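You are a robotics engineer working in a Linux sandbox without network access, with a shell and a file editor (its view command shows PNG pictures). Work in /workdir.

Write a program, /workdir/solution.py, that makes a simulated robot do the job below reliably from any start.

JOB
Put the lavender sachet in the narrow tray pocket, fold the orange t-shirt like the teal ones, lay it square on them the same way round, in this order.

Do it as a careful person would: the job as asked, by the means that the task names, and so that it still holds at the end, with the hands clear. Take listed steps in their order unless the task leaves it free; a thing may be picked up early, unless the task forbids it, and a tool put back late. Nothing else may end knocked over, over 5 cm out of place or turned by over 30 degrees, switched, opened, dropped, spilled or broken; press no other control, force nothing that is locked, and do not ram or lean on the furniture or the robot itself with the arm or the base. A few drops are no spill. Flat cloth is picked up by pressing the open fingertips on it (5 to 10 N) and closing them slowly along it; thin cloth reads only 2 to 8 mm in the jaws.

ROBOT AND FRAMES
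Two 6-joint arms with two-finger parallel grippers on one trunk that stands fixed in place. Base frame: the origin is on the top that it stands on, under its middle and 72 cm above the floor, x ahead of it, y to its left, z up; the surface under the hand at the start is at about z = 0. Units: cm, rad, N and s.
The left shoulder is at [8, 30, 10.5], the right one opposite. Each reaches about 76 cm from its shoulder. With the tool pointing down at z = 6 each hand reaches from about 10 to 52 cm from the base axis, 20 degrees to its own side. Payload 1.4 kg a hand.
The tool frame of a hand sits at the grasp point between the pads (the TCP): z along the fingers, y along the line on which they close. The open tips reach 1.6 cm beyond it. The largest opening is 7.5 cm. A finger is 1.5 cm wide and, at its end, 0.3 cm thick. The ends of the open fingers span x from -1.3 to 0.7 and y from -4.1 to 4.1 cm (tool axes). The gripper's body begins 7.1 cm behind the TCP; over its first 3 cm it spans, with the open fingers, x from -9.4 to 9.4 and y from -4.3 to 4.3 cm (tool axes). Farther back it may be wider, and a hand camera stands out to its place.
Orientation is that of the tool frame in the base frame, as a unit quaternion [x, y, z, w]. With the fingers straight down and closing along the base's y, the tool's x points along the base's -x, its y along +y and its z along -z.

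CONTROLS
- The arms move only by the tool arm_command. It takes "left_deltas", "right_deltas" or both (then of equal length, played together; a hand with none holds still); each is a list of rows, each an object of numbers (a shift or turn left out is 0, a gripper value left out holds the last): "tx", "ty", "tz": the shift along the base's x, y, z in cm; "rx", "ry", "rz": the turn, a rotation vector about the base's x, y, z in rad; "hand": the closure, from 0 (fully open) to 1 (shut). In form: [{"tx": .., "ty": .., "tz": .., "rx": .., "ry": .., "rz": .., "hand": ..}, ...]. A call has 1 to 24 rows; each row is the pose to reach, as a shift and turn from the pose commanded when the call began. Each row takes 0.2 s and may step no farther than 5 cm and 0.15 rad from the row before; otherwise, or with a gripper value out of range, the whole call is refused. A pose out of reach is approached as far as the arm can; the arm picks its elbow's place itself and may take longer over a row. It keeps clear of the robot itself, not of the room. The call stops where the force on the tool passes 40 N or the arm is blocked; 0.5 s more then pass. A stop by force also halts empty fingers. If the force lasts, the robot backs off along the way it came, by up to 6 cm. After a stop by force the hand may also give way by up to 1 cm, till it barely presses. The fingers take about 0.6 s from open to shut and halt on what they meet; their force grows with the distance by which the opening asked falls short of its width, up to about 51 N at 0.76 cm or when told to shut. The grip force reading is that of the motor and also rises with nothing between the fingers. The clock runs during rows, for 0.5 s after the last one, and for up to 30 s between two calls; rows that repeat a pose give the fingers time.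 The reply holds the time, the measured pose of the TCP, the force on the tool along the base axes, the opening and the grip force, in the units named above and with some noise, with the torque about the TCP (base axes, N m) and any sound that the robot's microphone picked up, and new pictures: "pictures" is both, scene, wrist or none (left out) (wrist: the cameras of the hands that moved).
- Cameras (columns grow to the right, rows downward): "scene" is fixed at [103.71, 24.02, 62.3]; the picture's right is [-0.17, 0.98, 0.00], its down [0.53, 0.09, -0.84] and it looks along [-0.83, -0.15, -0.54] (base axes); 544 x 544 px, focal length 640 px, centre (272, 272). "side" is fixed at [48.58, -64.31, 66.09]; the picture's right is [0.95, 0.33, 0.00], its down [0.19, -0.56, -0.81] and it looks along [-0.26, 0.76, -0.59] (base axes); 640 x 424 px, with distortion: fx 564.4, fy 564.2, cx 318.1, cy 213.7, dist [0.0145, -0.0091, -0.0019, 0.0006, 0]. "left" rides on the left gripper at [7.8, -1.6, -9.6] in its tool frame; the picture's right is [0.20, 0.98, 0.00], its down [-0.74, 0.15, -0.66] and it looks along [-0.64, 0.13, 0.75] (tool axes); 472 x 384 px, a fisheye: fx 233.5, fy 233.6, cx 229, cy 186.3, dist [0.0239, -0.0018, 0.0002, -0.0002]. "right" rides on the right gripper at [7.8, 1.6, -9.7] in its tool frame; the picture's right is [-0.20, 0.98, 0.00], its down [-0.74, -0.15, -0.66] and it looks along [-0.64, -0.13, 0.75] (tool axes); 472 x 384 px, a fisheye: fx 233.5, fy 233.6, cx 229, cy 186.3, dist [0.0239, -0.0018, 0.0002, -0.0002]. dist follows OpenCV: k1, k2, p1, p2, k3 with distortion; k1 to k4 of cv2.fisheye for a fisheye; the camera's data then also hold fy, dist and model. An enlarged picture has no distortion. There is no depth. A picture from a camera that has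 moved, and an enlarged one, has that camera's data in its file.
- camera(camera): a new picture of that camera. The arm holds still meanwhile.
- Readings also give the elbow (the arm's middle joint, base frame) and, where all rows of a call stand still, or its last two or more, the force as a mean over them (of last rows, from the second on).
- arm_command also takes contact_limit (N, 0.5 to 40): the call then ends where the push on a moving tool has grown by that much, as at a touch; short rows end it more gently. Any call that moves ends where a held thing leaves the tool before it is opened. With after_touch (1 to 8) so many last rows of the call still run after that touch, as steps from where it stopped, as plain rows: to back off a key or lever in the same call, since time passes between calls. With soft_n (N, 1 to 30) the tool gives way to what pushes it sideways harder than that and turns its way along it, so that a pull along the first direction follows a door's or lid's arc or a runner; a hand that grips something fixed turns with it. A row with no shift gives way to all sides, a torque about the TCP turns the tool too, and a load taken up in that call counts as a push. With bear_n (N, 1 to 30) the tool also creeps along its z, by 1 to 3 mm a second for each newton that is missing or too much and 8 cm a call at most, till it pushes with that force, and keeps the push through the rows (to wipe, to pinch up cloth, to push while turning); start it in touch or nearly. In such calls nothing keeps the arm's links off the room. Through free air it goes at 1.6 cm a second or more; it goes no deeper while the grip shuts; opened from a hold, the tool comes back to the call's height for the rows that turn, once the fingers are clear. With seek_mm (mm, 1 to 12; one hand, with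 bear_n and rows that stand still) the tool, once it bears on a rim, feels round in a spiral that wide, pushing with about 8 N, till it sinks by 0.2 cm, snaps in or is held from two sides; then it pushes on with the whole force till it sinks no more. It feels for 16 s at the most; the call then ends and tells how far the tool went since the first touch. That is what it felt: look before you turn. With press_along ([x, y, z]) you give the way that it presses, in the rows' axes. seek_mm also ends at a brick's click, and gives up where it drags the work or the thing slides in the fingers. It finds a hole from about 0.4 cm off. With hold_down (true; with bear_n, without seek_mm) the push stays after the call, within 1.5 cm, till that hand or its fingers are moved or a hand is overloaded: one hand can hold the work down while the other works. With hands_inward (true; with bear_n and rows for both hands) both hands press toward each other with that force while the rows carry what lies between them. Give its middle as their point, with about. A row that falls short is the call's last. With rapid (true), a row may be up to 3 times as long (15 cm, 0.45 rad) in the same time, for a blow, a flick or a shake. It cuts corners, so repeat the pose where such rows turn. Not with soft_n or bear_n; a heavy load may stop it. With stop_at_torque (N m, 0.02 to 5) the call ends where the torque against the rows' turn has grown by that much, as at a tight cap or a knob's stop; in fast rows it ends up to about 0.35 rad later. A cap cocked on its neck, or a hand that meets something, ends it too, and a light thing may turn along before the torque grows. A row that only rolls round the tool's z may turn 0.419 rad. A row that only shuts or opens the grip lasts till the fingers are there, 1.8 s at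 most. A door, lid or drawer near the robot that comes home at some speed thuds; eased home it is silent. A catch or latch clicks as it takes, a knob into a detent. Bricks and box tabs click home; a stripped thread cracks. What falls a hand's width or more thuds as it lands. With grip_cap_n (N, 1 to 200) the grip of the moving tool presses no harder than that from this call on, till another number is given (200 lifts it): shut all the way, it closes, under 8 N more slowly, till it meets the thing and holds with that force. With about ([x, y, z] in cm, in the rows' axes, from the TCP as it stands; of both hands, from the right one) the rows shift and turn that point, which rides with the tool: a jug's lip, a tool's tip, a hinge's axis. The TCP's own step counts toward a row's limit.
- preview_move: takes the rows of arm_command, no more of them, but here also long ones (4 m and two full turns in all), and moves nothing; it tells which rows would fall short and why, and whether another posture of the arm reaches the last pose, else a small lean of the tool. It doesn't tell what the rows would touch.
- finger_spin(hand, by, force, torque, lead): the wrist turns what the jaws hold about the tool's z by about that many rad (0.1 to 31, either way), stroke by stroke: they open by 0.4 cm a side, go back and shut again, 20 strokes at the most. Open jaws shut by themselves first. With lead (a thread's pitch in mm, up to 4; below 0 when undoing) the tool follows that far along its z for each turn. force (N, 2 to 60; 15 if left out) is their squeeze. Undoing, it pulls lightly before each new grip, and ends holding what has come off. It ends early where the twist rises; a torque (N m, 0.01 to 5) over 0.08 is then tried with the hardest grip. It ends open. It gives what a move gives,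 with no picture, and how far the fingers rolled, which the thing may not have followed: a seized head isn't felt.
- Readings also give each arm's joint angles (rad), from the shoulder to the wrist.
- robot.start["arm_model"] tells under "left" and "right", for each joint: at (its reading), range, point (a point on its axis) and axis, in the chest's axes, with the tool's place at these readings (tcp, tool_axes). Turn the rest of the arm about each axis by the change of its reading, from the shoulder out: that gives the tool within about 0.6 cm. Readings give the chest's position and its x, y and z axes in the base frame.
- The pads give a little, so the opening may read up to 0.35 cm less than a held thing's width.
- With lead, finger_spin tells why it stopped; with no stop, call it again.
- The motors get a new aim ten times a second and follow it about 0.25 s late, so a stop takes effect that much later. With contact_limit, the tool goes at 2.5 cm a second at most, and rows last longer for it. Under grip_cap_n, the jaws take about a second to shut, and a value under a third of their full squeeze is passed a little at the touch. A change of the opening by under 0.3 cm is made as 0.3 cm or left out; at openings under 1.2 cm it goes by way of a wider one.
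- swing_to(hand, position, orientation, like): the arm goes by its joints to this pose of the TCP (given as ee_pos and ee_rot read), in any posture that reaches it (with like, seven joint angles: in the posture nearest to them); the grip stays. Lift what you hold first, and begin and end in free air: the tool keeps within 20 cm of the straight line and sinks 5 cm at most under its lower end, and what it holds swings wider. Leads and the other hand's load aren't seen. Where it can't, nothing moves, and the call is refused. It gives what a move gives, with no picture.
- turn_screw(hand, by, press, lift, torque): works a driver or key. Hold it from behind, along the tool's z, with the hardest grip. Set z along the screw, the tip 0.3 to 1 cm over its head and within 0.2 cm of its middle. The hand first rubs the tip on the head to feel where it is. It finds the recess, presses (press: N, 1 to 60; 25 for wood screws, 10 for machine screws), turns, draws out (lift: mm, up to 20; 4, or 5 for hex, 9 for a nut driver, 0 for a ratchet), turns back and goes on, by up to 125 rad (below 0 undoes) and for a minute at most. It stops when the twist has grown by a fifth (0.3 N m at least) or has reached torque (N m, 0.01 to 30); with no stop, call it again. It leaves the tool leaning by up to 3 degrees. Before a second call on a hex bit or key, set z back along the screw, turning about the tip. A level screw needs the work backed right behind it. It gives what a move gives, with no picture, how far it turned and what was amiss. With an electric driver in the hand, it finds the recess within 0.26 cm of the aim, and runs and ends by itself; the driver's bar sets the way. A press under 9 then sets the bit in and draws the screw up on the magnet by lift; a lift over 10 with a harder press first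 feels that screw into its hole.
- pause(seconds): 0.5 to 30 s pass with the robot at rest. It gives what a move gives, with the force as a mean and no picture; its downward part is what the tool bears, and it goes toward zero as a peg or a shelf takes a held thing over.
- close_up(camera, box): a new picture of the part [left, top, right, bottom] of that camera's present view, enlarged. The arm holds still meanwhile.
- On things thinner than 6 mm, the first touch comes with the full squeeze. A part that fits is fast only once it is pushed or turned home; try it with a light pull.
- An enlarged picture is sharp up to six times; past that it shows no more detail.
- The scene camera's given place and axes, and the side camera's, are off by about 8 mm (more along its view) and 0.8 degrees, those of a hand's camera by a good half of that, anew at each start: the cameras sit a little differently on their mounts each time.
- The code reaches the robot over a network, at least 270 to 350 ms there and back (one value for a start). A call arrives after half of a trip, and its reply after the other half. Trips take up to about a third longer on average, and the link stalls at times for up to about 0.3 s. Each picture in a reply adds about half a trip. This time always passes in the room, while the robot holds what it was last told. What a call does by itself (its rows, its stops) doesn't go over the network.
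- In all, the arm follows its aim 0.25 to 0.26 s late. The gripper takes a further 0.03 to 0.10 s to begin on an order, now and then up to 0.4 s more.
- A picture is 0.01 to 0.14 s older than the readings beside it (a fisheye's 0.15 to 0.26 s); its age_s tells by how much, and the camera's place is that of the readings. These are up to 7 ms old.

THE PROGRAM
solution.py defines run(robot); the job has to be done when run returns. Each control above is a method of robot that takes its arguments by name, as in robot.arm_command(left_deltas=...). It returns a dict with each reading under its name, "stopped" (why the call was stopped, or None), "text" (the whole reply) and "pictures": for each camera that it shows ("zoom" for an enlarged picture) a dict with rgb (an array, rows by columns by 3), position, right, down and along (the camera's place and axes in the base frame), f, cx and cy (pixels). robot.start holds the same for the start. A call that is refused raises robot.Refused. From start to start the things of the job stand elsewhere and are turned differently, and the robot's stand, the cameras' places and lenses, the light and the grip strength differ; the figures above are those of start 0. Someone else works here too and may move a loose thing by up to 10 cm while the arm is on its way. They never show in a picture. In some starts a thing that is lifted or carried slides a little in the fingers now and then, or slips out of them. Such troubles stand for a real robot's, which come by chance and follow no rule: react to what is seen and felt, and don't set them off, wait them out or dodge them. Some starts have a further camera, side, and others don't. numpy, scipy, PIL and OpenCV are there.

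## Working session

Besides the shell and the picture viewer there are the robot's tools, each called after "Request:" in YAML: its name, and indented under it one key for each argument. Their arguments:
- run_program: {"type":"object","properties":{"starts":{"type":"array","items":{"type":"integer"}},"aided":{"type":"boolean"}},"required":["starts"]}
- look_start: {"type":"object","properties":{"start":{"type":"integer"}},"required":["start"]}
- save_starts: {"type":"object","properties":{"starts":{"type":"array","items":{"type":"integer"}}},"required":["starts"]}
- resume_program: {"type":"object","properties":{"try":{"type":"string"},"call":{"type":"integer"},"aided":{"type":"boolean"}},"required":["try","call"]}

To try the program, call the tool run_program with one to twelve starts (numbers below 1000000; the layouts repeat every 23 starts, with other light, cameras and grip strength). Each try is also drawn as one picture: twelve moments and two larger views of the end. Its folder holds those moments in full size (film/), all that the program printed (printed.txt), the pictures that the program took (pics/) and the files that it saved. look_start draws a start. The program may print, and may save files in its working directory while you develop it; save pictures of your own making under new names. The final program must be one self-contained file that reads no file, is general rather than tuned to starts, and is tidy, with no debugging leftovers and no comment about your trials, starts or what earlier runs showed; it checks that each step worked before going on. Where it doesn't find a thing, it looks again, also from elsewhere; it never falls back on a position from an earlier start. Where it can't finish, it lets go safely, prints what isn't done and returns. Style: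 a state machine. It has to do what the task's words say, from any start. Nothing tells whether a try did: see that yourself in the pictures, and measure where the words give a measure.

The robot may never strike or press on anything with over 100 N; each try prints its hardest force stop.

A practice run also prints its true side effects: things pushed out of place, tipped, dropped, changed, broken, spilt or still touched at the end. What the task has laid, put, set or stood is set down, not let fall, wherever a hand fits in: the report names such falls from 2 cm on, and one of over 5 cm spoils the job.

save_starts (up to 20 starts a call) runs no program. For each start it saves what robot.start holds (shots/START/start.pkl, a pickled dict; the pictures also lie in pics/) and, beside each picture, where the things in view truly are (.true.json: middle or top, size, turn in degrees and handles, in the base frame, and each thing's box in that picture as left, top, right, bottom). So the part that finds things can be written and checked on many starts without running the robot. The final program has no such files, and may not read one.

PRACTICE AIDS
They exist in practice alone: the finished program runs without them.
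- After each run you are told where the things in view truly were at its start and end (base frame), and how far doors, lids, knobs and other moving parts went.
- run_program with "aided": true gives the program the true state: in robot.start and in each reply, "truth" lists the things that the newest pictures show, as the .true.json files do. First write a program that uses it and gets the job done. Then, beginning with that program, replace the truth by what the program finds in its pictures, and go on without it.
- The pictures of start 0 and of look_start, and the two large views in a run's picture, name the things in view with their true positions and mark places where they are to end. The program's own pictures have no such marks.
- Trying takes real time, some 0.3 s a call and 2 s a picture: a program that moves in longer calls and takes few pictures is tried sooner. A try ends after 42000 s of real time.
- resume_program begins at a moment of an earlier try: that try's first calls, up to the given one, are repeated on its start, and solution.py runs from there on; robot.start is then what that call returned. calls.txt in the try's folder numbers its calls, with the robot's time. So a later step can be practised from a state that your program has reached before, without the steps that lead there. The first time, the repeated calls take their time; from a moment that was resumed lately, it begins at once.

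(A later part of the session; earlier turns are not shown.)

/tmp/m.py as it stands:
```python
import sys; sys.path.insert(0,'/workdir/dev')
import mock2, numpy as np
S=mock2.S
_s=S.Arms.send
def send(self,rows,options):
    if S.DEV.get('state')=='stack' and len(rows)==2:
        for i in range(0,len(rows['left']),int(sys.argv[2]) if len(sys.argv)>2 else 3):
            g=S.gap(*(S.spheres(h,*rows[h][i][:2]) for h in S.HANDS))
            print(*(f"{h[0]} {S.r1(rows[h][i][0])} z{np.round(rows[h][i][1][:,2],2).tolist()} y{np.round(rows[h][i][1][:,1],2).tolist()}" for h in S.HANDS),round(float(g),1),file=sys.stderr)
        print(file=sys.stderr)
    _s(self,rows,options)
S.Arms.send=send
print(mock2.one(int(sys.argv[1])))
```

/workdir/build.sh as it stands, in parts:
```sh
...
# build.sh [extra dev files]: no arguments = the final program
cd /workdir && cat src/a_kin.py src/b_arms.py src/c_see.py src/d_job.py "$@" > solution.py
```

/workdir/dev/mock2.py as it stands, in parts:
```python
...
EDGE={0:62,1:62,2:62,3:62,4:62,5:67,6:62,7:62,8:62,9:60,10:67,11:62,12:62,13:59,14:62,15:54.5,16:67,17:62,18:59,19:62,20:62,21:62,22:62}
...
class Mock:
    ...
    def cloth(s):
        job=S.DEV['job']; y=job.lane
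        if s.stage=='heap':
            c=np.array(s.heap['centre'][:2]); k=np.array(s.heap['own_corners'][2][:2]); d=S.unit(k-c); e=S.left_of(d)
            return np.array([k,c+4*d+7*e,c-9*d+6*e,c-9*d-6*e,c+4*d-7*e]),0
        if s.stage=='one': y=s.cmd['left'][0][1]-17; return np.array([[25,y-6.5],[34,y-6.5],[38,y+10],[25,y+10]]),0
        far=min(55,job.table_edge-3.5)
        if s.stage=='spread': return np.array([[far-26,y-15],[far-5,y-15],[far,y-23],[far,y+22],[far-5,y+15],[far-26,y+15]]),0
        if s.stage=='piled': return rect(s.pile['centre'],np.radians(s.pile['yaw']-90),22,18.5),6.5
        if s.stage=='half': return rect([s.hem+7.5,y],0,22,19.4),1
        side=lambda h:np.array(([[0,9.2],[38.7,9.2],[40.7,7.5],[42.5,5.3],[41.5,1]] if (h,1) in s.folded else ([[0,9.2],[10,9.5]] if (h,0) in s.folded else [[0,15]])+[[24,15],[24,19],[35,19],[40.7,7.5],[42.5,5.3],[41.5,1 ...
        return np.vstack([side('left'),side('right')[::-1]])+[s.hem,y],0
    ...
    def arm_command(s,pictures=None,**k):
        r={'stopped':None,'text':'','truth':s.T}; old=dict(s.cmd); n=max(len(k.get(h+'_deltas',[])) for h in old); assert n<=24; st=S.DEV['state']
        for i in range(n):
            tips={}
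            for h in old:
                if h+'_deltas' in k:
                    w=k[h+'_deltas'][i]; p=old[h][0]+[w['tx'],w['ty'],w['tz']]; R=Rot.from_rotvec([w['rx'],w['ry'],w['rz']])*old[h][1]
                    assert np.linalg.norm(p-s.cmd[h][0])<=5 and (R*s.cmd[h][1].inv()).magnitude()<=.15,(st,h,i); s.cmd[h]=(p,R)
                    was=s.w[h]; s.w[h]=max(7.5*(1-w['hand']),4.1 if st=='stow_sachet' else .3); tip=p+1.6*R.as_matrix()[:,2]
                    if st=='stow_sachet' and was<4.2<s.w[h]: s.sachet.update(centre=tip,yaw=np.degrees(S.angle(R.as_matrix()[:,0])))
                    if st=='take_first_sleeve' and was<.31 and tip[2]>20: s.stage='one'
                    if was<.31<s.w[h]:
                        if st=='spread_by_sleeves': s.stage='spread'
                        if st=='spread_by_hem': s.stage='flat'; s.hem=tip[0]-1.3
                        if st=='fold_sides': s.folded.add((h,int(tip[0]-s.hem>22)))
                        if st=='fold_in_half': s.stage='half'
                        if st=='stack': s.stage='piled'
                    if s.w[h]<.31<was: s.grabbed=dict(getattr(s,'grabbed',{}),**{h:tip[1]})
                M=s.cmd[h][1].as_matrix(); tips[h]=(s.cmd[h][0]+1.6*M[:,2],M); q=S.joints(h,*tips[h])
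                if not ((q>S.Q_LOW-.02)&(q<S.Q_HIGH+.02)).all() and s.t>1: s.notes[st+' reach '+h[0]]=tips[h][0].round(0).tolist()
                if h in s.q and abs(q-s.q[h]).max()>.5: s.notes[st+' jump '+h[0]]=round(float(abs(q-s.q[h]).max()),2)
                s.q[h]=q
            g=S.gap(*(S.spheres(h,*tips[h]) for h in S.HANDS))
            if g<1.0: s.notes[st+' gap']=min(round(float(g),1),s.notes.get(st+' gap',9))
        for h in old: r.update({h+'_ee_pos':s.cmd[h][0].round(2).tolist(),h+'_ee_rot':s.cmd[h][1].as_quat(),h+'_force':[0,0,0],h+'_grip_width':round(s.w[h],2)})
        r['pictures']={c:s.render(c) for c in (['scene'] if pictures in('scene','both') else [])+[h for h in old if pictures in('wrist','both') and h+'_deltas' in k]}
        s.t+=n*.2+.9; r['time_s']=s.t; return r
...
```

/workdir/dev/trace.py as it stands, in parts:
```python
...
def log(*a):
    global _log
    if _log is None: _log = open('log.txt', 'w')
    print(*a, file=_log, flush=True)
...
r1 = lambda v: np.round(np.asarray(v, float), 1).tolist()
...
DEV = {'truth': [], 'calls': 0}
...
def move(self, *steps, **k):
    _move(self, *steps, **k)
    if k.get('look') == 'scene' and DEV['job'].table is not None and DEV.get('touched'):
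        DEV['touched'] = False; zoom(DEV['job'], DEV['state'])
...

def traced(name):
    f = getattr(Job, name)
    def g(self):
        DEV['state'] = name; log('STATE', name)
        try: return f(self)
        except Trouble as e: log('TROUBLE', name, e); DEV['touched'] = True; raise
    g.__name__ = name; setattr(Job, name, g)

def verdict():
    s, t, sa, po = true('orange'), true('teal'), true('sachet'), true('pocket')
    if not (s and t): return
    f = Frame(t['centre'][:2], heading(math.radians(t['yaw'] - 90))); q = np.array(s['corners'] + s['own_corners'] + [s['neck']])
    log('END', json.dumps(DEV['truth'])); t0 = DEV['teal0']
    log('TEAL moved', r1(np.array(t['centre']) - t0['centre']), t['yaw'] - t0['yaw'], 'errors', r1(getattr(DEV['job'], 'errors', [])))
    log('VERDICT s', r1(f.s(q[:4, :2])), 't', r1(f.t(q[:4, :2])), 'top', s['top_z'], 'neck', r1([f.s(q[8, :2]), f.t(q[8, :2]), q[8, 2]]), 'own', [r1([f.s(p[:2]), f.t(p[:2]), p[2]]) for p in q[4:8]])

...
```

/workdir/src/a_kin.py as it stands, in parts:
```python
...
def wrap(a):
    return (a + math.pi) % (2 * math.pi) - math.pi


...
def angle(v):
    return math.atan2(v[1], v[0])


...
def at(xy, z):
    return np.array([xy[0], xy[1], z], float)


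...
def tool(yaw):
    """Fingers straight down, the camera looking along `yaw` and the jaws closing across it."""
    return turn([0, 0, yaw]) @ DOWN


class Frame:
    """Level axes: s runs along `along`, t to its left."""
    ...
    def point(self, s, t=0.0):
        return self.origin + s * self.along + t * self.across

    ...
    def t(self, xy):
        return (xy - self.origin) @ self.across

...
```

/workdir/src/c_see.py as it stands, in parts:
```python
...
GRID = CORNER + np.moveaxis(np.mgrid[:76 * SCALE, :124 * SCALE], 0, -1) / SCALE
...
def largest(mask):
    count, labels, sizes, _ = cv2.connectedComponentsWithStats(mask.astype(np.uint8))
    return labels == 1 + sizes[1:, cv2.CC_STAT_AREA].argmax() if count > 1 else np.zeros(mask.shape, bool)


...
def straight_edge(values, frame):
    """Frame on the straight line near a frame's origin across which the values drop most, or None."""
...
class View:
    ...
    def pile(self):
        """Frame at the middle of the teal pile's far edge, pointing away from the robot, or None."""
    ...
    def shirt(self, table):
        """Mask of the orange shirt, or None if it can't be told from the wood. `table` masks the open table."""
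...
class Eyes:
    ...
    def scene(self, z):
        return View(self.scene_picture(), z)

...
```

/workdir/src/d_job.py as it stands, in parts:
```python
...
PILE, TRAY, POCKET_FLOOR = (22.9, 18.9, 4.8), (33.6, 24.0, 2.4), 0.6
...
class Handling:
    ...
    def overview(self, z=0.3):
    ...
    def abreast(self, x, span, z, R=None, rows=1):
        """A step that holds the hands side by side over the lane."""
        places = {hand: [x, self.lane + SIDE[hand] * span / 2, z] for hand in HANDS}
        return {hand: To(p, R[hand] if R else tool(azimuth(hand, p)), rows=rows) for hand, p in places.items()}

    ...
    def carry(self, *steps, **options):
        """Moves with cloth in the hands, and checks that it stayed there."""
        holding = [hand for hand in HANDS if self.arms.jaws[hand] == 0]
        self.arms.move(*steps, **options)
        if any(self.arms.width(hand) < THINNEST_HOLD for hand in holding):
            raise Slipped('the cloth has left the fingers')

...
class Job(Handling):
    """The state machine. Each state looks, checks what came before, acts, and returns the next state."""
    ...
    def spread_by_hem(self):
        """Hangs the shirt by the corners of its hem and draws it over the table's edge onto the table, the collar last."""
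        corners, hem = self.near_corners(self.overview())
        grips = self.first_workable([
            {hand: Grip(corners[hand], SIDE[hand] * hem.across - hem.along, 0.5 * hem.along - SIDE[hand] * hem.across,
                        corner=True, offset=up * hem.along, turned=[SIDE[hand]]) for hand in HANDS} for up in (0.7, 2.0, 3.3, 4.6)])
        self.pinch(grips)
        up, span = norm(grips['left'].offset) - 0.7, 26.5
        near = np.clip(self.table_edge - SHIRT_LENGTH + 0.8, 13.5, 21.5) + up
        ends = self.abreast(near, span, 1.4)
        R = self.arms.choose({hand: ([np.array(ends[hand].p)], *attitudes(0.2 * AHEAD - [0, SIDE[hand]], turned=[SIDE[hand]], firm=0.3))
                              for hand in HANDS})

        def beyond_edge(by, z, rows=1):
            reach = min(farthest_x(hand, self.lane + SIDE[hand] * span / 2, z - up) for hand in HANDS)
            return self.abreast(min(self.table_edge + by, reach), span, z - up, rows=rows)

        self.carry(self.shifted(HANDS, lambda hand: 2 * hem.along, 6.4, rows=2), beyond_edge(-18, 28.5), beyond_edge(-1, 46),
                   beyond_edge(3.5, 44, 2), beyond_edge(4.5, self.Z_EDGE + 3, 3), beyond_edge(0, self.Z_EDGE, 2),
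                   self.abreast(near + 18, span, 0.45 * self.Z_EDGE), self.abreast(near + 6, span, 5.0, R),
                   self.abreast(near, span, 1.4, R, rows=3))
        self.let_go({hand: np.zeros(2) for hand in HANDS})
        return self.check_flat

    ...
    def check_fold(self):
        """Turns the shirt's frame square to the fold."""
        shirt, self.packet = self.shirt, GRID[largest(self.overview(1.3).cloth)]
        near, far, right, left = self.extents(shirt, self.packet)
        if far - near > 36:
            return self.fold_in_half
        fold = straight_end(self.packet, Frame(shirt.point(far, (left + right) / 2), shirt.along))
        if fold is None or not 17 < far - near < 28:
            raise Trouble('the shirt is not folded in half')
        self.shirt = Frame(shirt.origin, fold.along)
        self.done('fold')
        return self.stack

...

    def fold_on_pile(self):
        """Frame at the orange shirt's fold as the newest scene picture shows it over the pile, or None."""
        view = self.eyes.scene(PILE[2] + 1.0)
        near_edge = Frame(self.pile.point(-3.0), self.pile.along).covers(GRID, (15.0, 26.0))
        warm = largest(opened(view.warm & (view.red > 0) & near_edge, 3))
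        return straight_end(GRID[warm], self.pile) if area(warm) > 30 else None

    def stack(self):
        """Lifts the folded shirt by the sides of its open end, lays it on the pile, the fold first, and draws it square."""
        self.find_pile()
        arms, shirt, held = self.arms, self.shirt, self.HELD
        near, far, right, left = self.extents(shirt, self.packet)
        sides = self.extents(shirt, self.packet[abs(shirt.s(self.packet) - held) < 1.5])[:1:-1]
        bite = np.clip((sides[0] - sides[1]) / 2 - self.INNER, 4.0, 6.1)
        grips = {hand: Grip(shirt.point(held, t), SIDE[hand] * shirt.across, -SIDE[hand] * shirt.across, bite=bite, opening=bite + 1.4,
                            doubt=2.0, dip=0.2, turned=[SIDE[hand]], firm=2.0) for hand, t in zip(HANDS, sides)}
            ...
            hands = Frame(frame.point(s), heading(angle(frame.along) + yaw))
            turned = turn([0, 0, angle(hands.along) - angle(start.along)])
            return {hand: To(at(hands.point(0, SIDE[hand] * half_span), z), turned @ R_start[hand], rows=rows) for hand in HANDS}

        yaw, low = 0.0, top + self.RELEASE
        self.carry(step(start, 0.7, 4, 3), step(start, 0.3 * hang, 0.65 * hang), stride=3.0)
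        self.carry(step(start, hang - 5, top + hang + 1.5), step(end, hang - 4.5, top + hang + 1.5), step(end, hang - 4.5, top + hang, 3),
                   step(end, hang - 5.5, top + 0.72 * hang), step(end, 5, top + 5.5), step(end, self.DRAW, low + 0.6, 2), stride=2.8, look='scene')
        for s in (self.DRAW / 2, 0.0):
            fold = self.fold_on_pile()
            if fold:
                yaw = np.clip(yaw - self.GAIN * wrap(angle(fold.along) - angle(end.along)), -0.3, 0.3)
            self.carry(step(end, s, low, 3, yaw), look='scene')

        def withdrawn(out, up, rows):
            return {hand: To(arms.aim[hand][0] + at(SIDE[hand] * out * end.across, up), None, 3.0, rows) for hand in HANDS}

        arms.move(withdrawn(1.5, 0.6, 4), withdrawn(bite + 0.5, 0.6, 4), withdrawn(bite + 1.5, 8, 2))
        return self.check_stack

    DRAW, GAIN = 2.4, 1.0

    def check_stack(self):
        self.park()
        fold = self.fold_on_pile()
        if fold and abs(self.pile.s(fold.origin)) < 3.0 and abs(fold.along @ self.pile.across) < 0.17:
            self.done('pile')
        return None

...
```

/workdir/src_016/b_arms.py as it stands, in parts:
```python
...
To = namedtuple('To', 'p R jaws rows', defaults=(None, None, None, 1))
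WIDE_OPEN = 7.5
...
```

View /tmp/a.png

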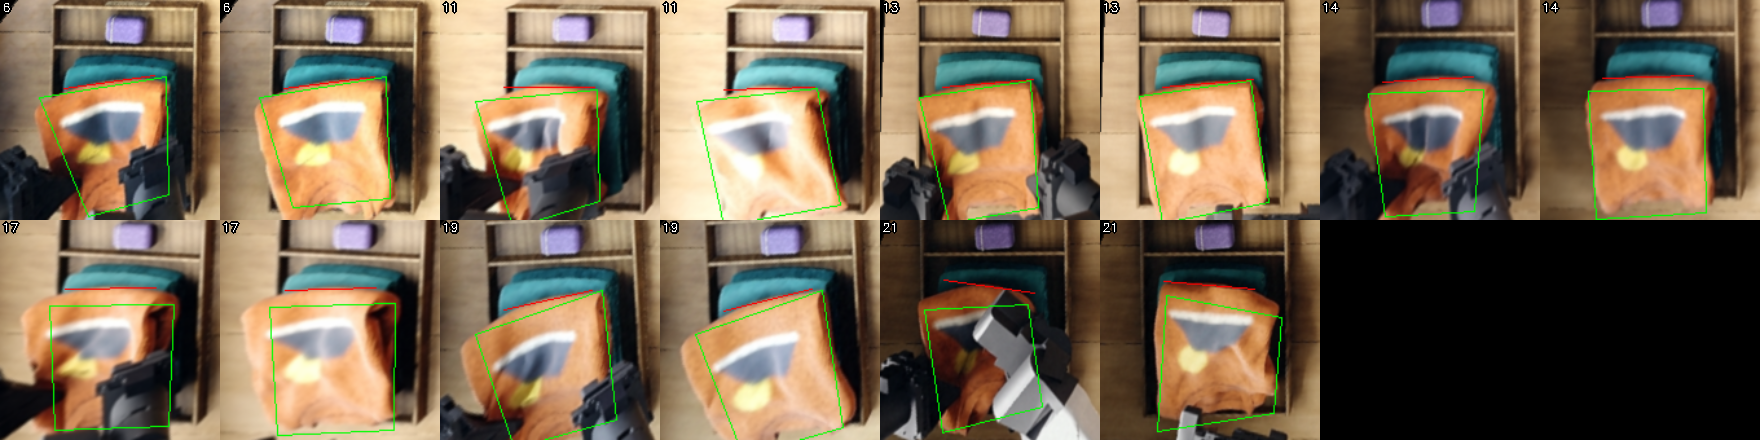

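```bash
cd /workdir && python - <<'E'
p='src/d_job.py'; s=open(p).read()
def rep(a,b,cnt=1):
    global s
    assert s.count(a)>=1,a[:60]
    s=s.replace(a,b,cnt)
def between(a,b,new):
    global s
    i=s.index(a); j=s.index(b,i); s=s[:i]+new+s[j:]
rep("shirt, self.packet = self.shirt, GRID[largest(self.overview(1.3).cloth)]\n","shirt, cloth = self.shirt, largest(self.overview(1.3).cloth)\n        self.packet = GRID[cloth]\n")
rep("fold = straight_end(self.packet, Frame(shirt.point(far, (left + right) / 2), shirt.along))","fold = straight_edge(cloth, Frame(shirt.point(far - 0.5, (left + right) / 2), shirt.along))")
between("    def fold_on_pile(self):","    def stack(self):",'''    def fold_on_pile(self, near):
        """Frame on the shirt's fold as the newest scene picture shows it against the pile, or None."""
        return straight_edge(np.sqrt(self.eyes.scene(PILE[2] + 1.0).rgb[..., 0]), Frame(near, self.pile.along))

''')
rep("""        for s in (self.DRAW / 2, 0.0):
            fold = self.fold_on_pile()
""","""        for s in (self.DRAW / 2, 0.0):
            fold = self.fold_on_pile(end.point(s + self.DRAW / 2 + hang - 1))
""")
rep("        fold = self.fold_on_pile()\n        if fold and abs(self.pile.s(fold.origin)) < 3.0","        fold = self.fold_on_pile(self.pile.point(-0.5))\n        if fold and abs(self.pile.s(fold.origin)) < 2.5")
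rep("DRAW, GAIN = 2.4, 1.0","DRAW, GAIN = 2.4, 1.2")
open(p,'w').write(s)

p='dev/trace.py'; s=open(p).read()
rep("def traced(name):",'''_fold = Job.fold_on_pile
def fold_on_pile(self, near):
    f = _fold(self, near); log('  FOLD', f and r1([self.pile.s(f.origin), math.degrees(wrap(angle(f.along) - angle(self.pile.along)))]), 'expected', r1(self.pile.s(near))); return f
Job.fold_on_pile = fold_on_pile

_hem = Job.hem_middle
def hem_middle(self, outline):
    p = _hem(self, outline); log('  HEM', r1([self.shirt.s(p), self.shirt.t(p)])); return p
Job.hem_middle = hem_middle

_table = Job.find_table
def find_table(self):
    _table(self); log('  EDGE', r1(self.table_edge))
Job.find_table = find_table

def traced(name):''')
rep("DEV['state'] = name; log('STATE', name)","DEV['state'] = name; log('STATE', name, 'frame', self.shirt and r1([*self.shirt.origin, math.degrees(angle(self.shirt.along))]))")
rep(", 'errors', r1(getattr(DEV['job'], 'errors', [])))",")")
open(p,'w').write(s)
E
cat > dev/v017.py <<'E'

ORDER = [7, 9, 22, 18, 19, 21, 16, 6, 1, 5, 15, 17]
def variants(job, n):
    v = ORDER.index(n) if n in ORDER else n
    job.Z_EDGE = (36.0, 39.0, 32.5)[v % 3]
    job.HELD = (5.0, 6.5)[v % 2]
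    job.LANDING = (0.8, 1.8)[v // 2 % 2]
    log('VARIANT', job.Z_EDGE, job.HELD, job.LANDING)

_check_stack = Job.check_stack
def check_stack(self):
    _check_stack(self)
    self.arms.move({'left': To(at(self.pile.point(-10), 15), tool(angle(self.pile.along) - 1.3), WIDE_OPEN)}, look='wrist')
Job.check_stack = check_stack
DEV['retrace'] = ('check_stack',)
LIMIT = 310
E
sed -i "s/s.hem=tip\[0\]-1.3/s.hem=tip[0]-2.2/; s/rect(\[s.hem+7.5,y\],0,22,19.4)/rect([s.hem+8.5,y],0,23,19.4)/" dev/mock2.py
./build.sh dev/trace.py dev/v017.py && time OMP_NUM_THREADS=1 python dev/mock2.py
```

```text
0 sim 202 cpu 8 piled {} Done.
1 sim 202 cpu 6 piled {} Done.
2 sim 201 cpu 6 piled {} Done.
3 sim 213 cpu 7 piled {} Done.
4 sim 203 cpu 8 piled {} Done.
5 sim 202 cpu 8 piled {} Done.
6 sim 204 cpu 8 piled {} Done.
7 sim 202 cpu 8 piled {} Done.
8 sim 214 cpu 7 piled {} Done.
9 sim 203 cpu 7 piled {} Done.
10 sim 203 cpu 9 piled {} Done.
11 sim 202 cpu 9 piled {} Done.
12 sim 204 cpu 7 piled {} Done.
13 sim 211 cpu 10 piled {} Done.
14 sim 203 cpu 9 piled {} Done.
15 sim 210 cpu 9 piled {} Done.
16 sim 203 cpu 7 piled {} Done.
17 sim 203 cpu 8 piled {} Done.
18 sim 200 cpu 8 piled {} Done.
19 sim 204 cpu 7 piled {} Done.
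20 sim 203 cpu 6 piled {} Done.
21 sim 206 cpu 6 piled {} Done.
22 sim 201 cpu 6 piled {} Done.
real	1m30.735s
user	2m39.018s
sys	0m15.633s
```

```bash
cd /workdir && for n in 21 9 18 22 2 15 13; do echo == $n; grep -E "GRIP|STATE (spread_by_hem|fold_in|stack)|EDGE" /tmp/mock/start$n/log.txt | tail -14 | grep -v STATE | tail -4 | cut -c1-130; done; sed -i "s/S.DEV.get('state')=='stack'/S.DEV.get('state')==sys.argv[3]/" /tmp/m.py; python /tmp/m.py 21 2 spread_by_hem 2>&1 | cut -c1-170 | sed -n 12,50p
```

```text
== 21
  GRIP left [56.2, -8.8] moved [-1.4, -0.0]  yaw -67 z [0.28, -0.66, -0.7]
  GRIP right [57.0, -23.6] moved [-0.7, -0.0]  yaw 68 z [0.18, 0.44, -0.88]
  GRIP left [23.2, -7.8] moved [0.0, -1.0]  yaw 1 z [0.0, -0.2, -0.98]
  GRIP right [23.4, -25.6] moved [-0.0, 0.6]  yaw 1 z [-0.0, 0.2, -0.98]
== 9
  GRIP left [57.8, -7.6] moved [-0.5, 0.0]  yaw -68 z [0.27, -0.66, -0.7]
  GRIP right [57.5, -22.4] moved [-0.7, 0.0]  yaw 67 z [0.19, 0.44, -0.88]
  GRIP left [24.6, -4.8] moved [0.0, 0.4]  yaw -1 z [-0.0, -0.2, -0.98]
  GRIP right [24.4, -25.2] moved [-0.0, -0.4]  yaw -1 z [0.0, 0.2, -0.98]
== 18
  GRIP left [57.2, -0.4] moved [0.0, -0.0]  yaw -67 z [0.25, -0.59, -0.76]
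  GRIP right [57.2, -15.2] moved [0.1, -0.0]  yaw 67 z [0.19, 0.44, -0.88]
  GRIP left [23.2, 1.8] moved [-0.0, 0.2]  yaw 1 z [0.0, -0.2, -0.98]
  GRIP right [23.4, -18.4] moved [0.0, -0.6]  yaw 1 z [-0.0, 0.2, -0.98]
== 22
  GRIP left [58.6, -6.1] moved [-0.7, -0.0]  yaw -67 z [0.28, -0.66, -0.7]
  GRIP right [59.6, -20.9] moved [0.2, 0.0]  yaw 67 z [0.18, 0.44, -0.88]
  GRIP left [23.7, -4.4] moved [0.0, -0.2]  yaw 1 z [0.0, -0.2, -0.98]
  GRIP right [24.0, -24.0] moved [0.0, -0.6]  yaw 1 z [-0.0, 0.2, -0.98]
== 2
  GRIP left [59.0, -5.8] moved [-0.8, 0.0]  yaw -61 z [0.35, -0.63, -0.7]
  GRIP right [60.0, -20.6] moved [0.3, -0.0]  yaw 67 z [0.19, 0.44, -0.88]
  GRIP left [24.5, -3.4] moved [0.0, 0.0]  yaw 0 z [-0.0, -0.2, -0.98]
  GRIP right [24.3, -23.6] moved [-0.0, -0.6]  yaw 0 z [0.0, 0.2, -0.98]
== 15
  GRIP left [52.1, 10.6] moved [-0.4, -0.0]  yaw -67 z [0.19, -0.44, -0.88]
  GRIP right [52.7, -4.2] moved [0.1, 0.0]  yaw 68 z [0.18, 0.44, -0.88]
  GRIP left [16.7, 12.8] moved [-0.0, 0.2]  yaw 0 z [-0.1, -0.2, -0.98]
  GRIP right [16.9, -7.2] moved [0.0, -0.4]  yaw 1 z [-0.0, 0.2, -0.98]
== 13
  GRIP left [55.4, 10.8] moved [0.1, 0.0]  yaw -67 z [0.19, -0.44, -0.88]
  GRIP right [56.0, -4.0] moved [0.6, 0.0]  yaw 67 z [0.18, 0.44, -0.88]
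  GRIP left [21.9, 12.6] moved [0.0, -0.2]  yaw 0 z [0.0, -0.2, -0.98]
  GRIP right [21.9, -6.8] moved [0.0, -0.2]  yaw 0 z [-0.0, 0.2, -0.98]

l [30.1, -3.3, 3.5] z[-0.0, -0.0, -1.0] y[-0.46, 0.89, -0.0] r [30.5, -29.6, 3.5] z[-0.0, 0.0, -1.0] y[0.44, 0.9, 0.0] 12.8
l [30.5, -4.1, 1.2] z[-0.0, -0.0, -1.0] y[-0.46, 0.89, -0.0] r [30.9, -29.5, 1.2] z[-0.0, 0.0, -1.0] y[0.44, 0.9, 0.0] 11.8
l [30.5, -4.1, -0.7] z[-0.0, -0.0, -1.0] y[-0.46, 0.89, -0.0] r [30.9, -29.5, -0.7] z[-0.0, 0.0, -1.0] y[0.44, 0.9, 0.0] 11.8
l [30.5, -4.1, -0.9] z[-0.0, -0.0, -1.0] y[-0.46, 0.89, -0.0] r [30.9, -29.5, -0.9] z[-0.0, 0.0, -1.0] y[0.44, 0.9, 0.0] 11.8
l [30.5, -4.1, -1.0] z[-0.0, -0.0, -1.0] y[-0.46, 0.89, -0.0] r [30.9, -29.5, -1.0] z[-0.0, 0.0, -1.0] y[0.44, 0.9, 0.0] 11.8
l [30.5, -4.1, -1.1] z[-0.0, -0.0, -1.0] y[-0.46, 0.89, -0.0] r [30.9, -29.5, -1.1] z[-0.0, 0.0, -1.0] y[0.44, 0.9, 0.0] 11.8
l [30.5, -4.1, -0.9] z[-0.0, -0.0, -1.0] y[-0.46, 0.89, -0.0] r [30.9, -29.5, -0.9] z[-0.0, 0.0, -1.0] y[0.44, 0.9, 0.0] 11.8

l [31.5, -4.1, 2.3] z[-0.0, -0.0, -1.0] y[-0.46, 0.89, -0.0] r [31.9, -29.5, 2.3] z[-0.0, 0.0, -1.0] y[0.44, 0.9, 0.0] 11.8
l [33.4, -4.0, 7.6] z[0.08, -0.01, -1.0] y[-0.36, 0.93, -0.04] r [33.8, -29.5, 7.6] z[0.05, -0.01, -1.0] y[0.4, 0.92, 0.01] 12.9
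l [35.3, -3.9, 11.8] z[0.22, -0.06, -0.97] y[-0.15, 0.98, -0.1] r [35.6, -29.6, 11.8] z[0.16, -0.03, -0.99] y[0.32, 0.95, 0.03] 15.0
l [37.2, -3.7, 16.0] z[0.34, -0.14, -0.93] y[0.07, 0.99, -0.12] r [37.4, -29.6, 16.0] z[0.26, -0.03, -0.97] y[0.24, 0.97, 0.03] 15.3
l [39.1, -3.6, 20.1] z[0.44, -0.24, -0.86] y[0.29, 0.95, -0.12] r [39.2, -29.7, 20.1] z[0.36, -0.03, -0.93] y[0.16, 0.99, 0.03] 16.5
l [40.9, -3.5, 24.3] z[0.51, -0.36, -0.79] y[0.5, 0.86, -0.07] r [41.0, -29.7, 24.3] z[0.45, -0.02, -0.89] y[0.08, 1.0, 0.02] 17.5
l [42.8, -3.3, 28.5] z[0.53, -0.48, -0.7] y[0.67, 0.74, 0.0] r [42.8, -29.8, 28.5] z[0.54, 0.0, -0.84] y[-0.01, 1.0, 0.0] 18.5
l [47.7, -3.3, 33.5] z[0.68, -0.54, -0.49] y[0.63, 0.77, 0.02] r [47.7, -29.8, 33.5] z[0.73, 0.0, -0.68] y[-0.0, 1.0, -0.0] 19.5
l [52.5, -3.3, 38.5] z[0.78, -0.57, -0.25] y[0.59, 0.81, 0.02] r [52.5, -29.8, 38.5] z[0.88, 0.0, -0.48] y[-0.0, 1.0, -0.0] 19.9
l [57.4, -3.3, 43.5] z[0.84, -0.55, 0.0] y[0.55, 0.84, 0.01] r [57.4, -29.8, 43.5] z[0.97, 0.0, -0.24] y[-0.0, 1.0, -0.0] 20.1
l [62.0, -3.3, 45.0] z[0.85, -0.5, 0.18] y[0.51, 0.86, 0.0] r [62.0, -29.8, 45.0] z[1.0, 0.0, -0.1] y[-0.0, 1.0, -0.0] 20.0
l [64.6, -3.3, 41.2] z[0.86, -0.49, 0.14] y[0.49, 0.87, -0.0] r [64.6, -29.8, 41.2] z[0.99, 0.0, -0.15] y[-0.0, 1.0, 0.0] 19.9

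l [65.3, -3.3, 35.5] z[0.87, -0.49, -0.05] y[0.49, 0.87, -0.0] r [65.3, -29.8, 35.5] z[0.95, 0.0, -0.32] y[-0.0, 1.0, 0.0] 19.7
l [60.8, -3.3, 32.5] z[0.82, -0.5, -0.27] y[0.52, 0.85, -0.0] r [60.8, -29.8, 32.5] z[0.87, 0.0, -0.5] y[-0.0, 1.0, 0.0] 19.5
l [54.8, -3.3, 28.0] z[0.72, -0.49, -0.5] y[0.58, 0.82, 0.03] r [54.8, -29.8, 28.0] z[0.72, 0.0, -0.7] y[-0.0, 1.0, -0.0] 19.2
l [48.8, -3.3, 23.6] z[0.57, -0.43, -0.7] y[0.63, 0.77, 0.04] r [48.8, -29.8, 23.6] z[0.52, 0.0, -0.85] y[-0.0, 1.0, -0.0] 17.9
l [42.8, -3.3, 19.1] z[0.39, -0.34, -0.85] y[0.69, 0.73, 0.03] r [42.8, -29.8, 19.1] z[0.3, 0.0, -0.96] y[-0.01, 1.0, -0.0] 16.0
l [36.8, -3.3, 14.6] z[0.2, -0.22, -0.96] y[0.73, 0.68, -0.0] r [36.8, -29.8, 14.6] z[0.05, 0.0, -1.0] y[-0.01, 1.0, 0.0] 13.0
l [33.8, -3.3, 12.2] z[0.17, -0.15, -0.97] y[0.54, 0.84, -0.03] r [33.8, -29.8, 12.2] z[0.04, -0.0, -1.0] y[0.16, 0.99, 0.0] 13.1
l [30.8, -3.3, 9.8] z[0.13, -0.08, -0.99] y[0.31, 0.95, -0.04] r [30.8, -29.8, 9.8] z[0.03, -0.0, -1.0] y[0.32, 0.95, 0.0] 13.7
l [27.8, -3.3, 7.4] z[0.07, -0.03, -1.0] y[0.06, 1.0, -0.03] r [27.8, -29.8, 7.4] z[0.01, -0.0, -1.0] y[0.47, 0.89, 0.0] 14.7
l [24.8, -3.3, 5.0] z[-0.0, 0.0, -1.0] y[-0.2, 0.98, 0.0] r [24.8, -29.8, 5.0] z[-0.0, 0.0, -1.0] y[0.6, 0.8, 0.0] 13.8
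l [20.8, -3.3, 2.6] z[-0.0, 0.0, -1.0] y[-0.2, 0.98, -0.0] r [20.8, -29.8, 2.6] z[-0.0, 0.0, -1.0] y[0.6, 0.8, 0.0] 13.8

l [18.8, -3.3, 1.4] z[-0.0, -0.0, -1.0] y[-0.2, 0.98, -0.0] r [18.8, -29.8, 1.4] z[-0.0, 0.0, -1.0] y[0.6, 0.8, 0.0] 13.8
l [18.8, -3.3, 1.5] z[-0.0, -0.0, -1.0] y[-0.2, 0.98, -0.0] r [18.8, -29.8, 1.5] z[-0.0, 0.0, -1.0] y[0.6, 0.8, 0.0] 13.8
l [18.8, -3.3, 1.7] z[-0.0, -0.0, -1.0] y[-0.2, 0.98, -0.0] r [18.8, -29.8, 1.7] z[-0.0, 0.0, -1.0] y[0.6, 0.8, 0.0] 13.8
l [18.8, -3.3, 8.4] z[-0.0, -0.0, -1.0] y[-0.2, 0.98, -0.0] r [19.4, -29.8, 8.4] z[-0.0, 0.0, -1.0] y[0.6, 0.8, 0.0] 13.9
```

```bash
cd /workdir && python - <<'E'
p='src/d_job.py'; s=open(p).read()
a="""beyond_edge(4.5, self.Z_EDGE + 3, 3), beyond_edge(0, self.Z_EDGE, 2),
                   self.abreast(near + 18, span, 0.45 * self.Z_EDGE), self.abreast(near + 6, span, 5.0, R),
                   self.abreast(near, span, 1.4, R, rows=3))"""
b="""beyond_edge(4.5, self.Z_EDGE + 3, 2))
        self.carry(beyond_edge(0, self.Z_EDGE, 2), self.abreast(near + 18, span, 0.45 * self.Z_EDGE),
                   self.abreast(near + 6, span, 5.0, R), self.abreast(near, span, 1.4, R, rows=3))"""
assert a in s; open(p,'w').write(s.replace(a,b))
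E
./build.sh dev/trace.py dev/v017.py && OMP_NUM_THREADS=1 python dev/mock2.py 7 21
```

```text
7 sim 202 cpu 6 piled {} Done.
21 sim 206 cpu 6 piled {} Done.
```

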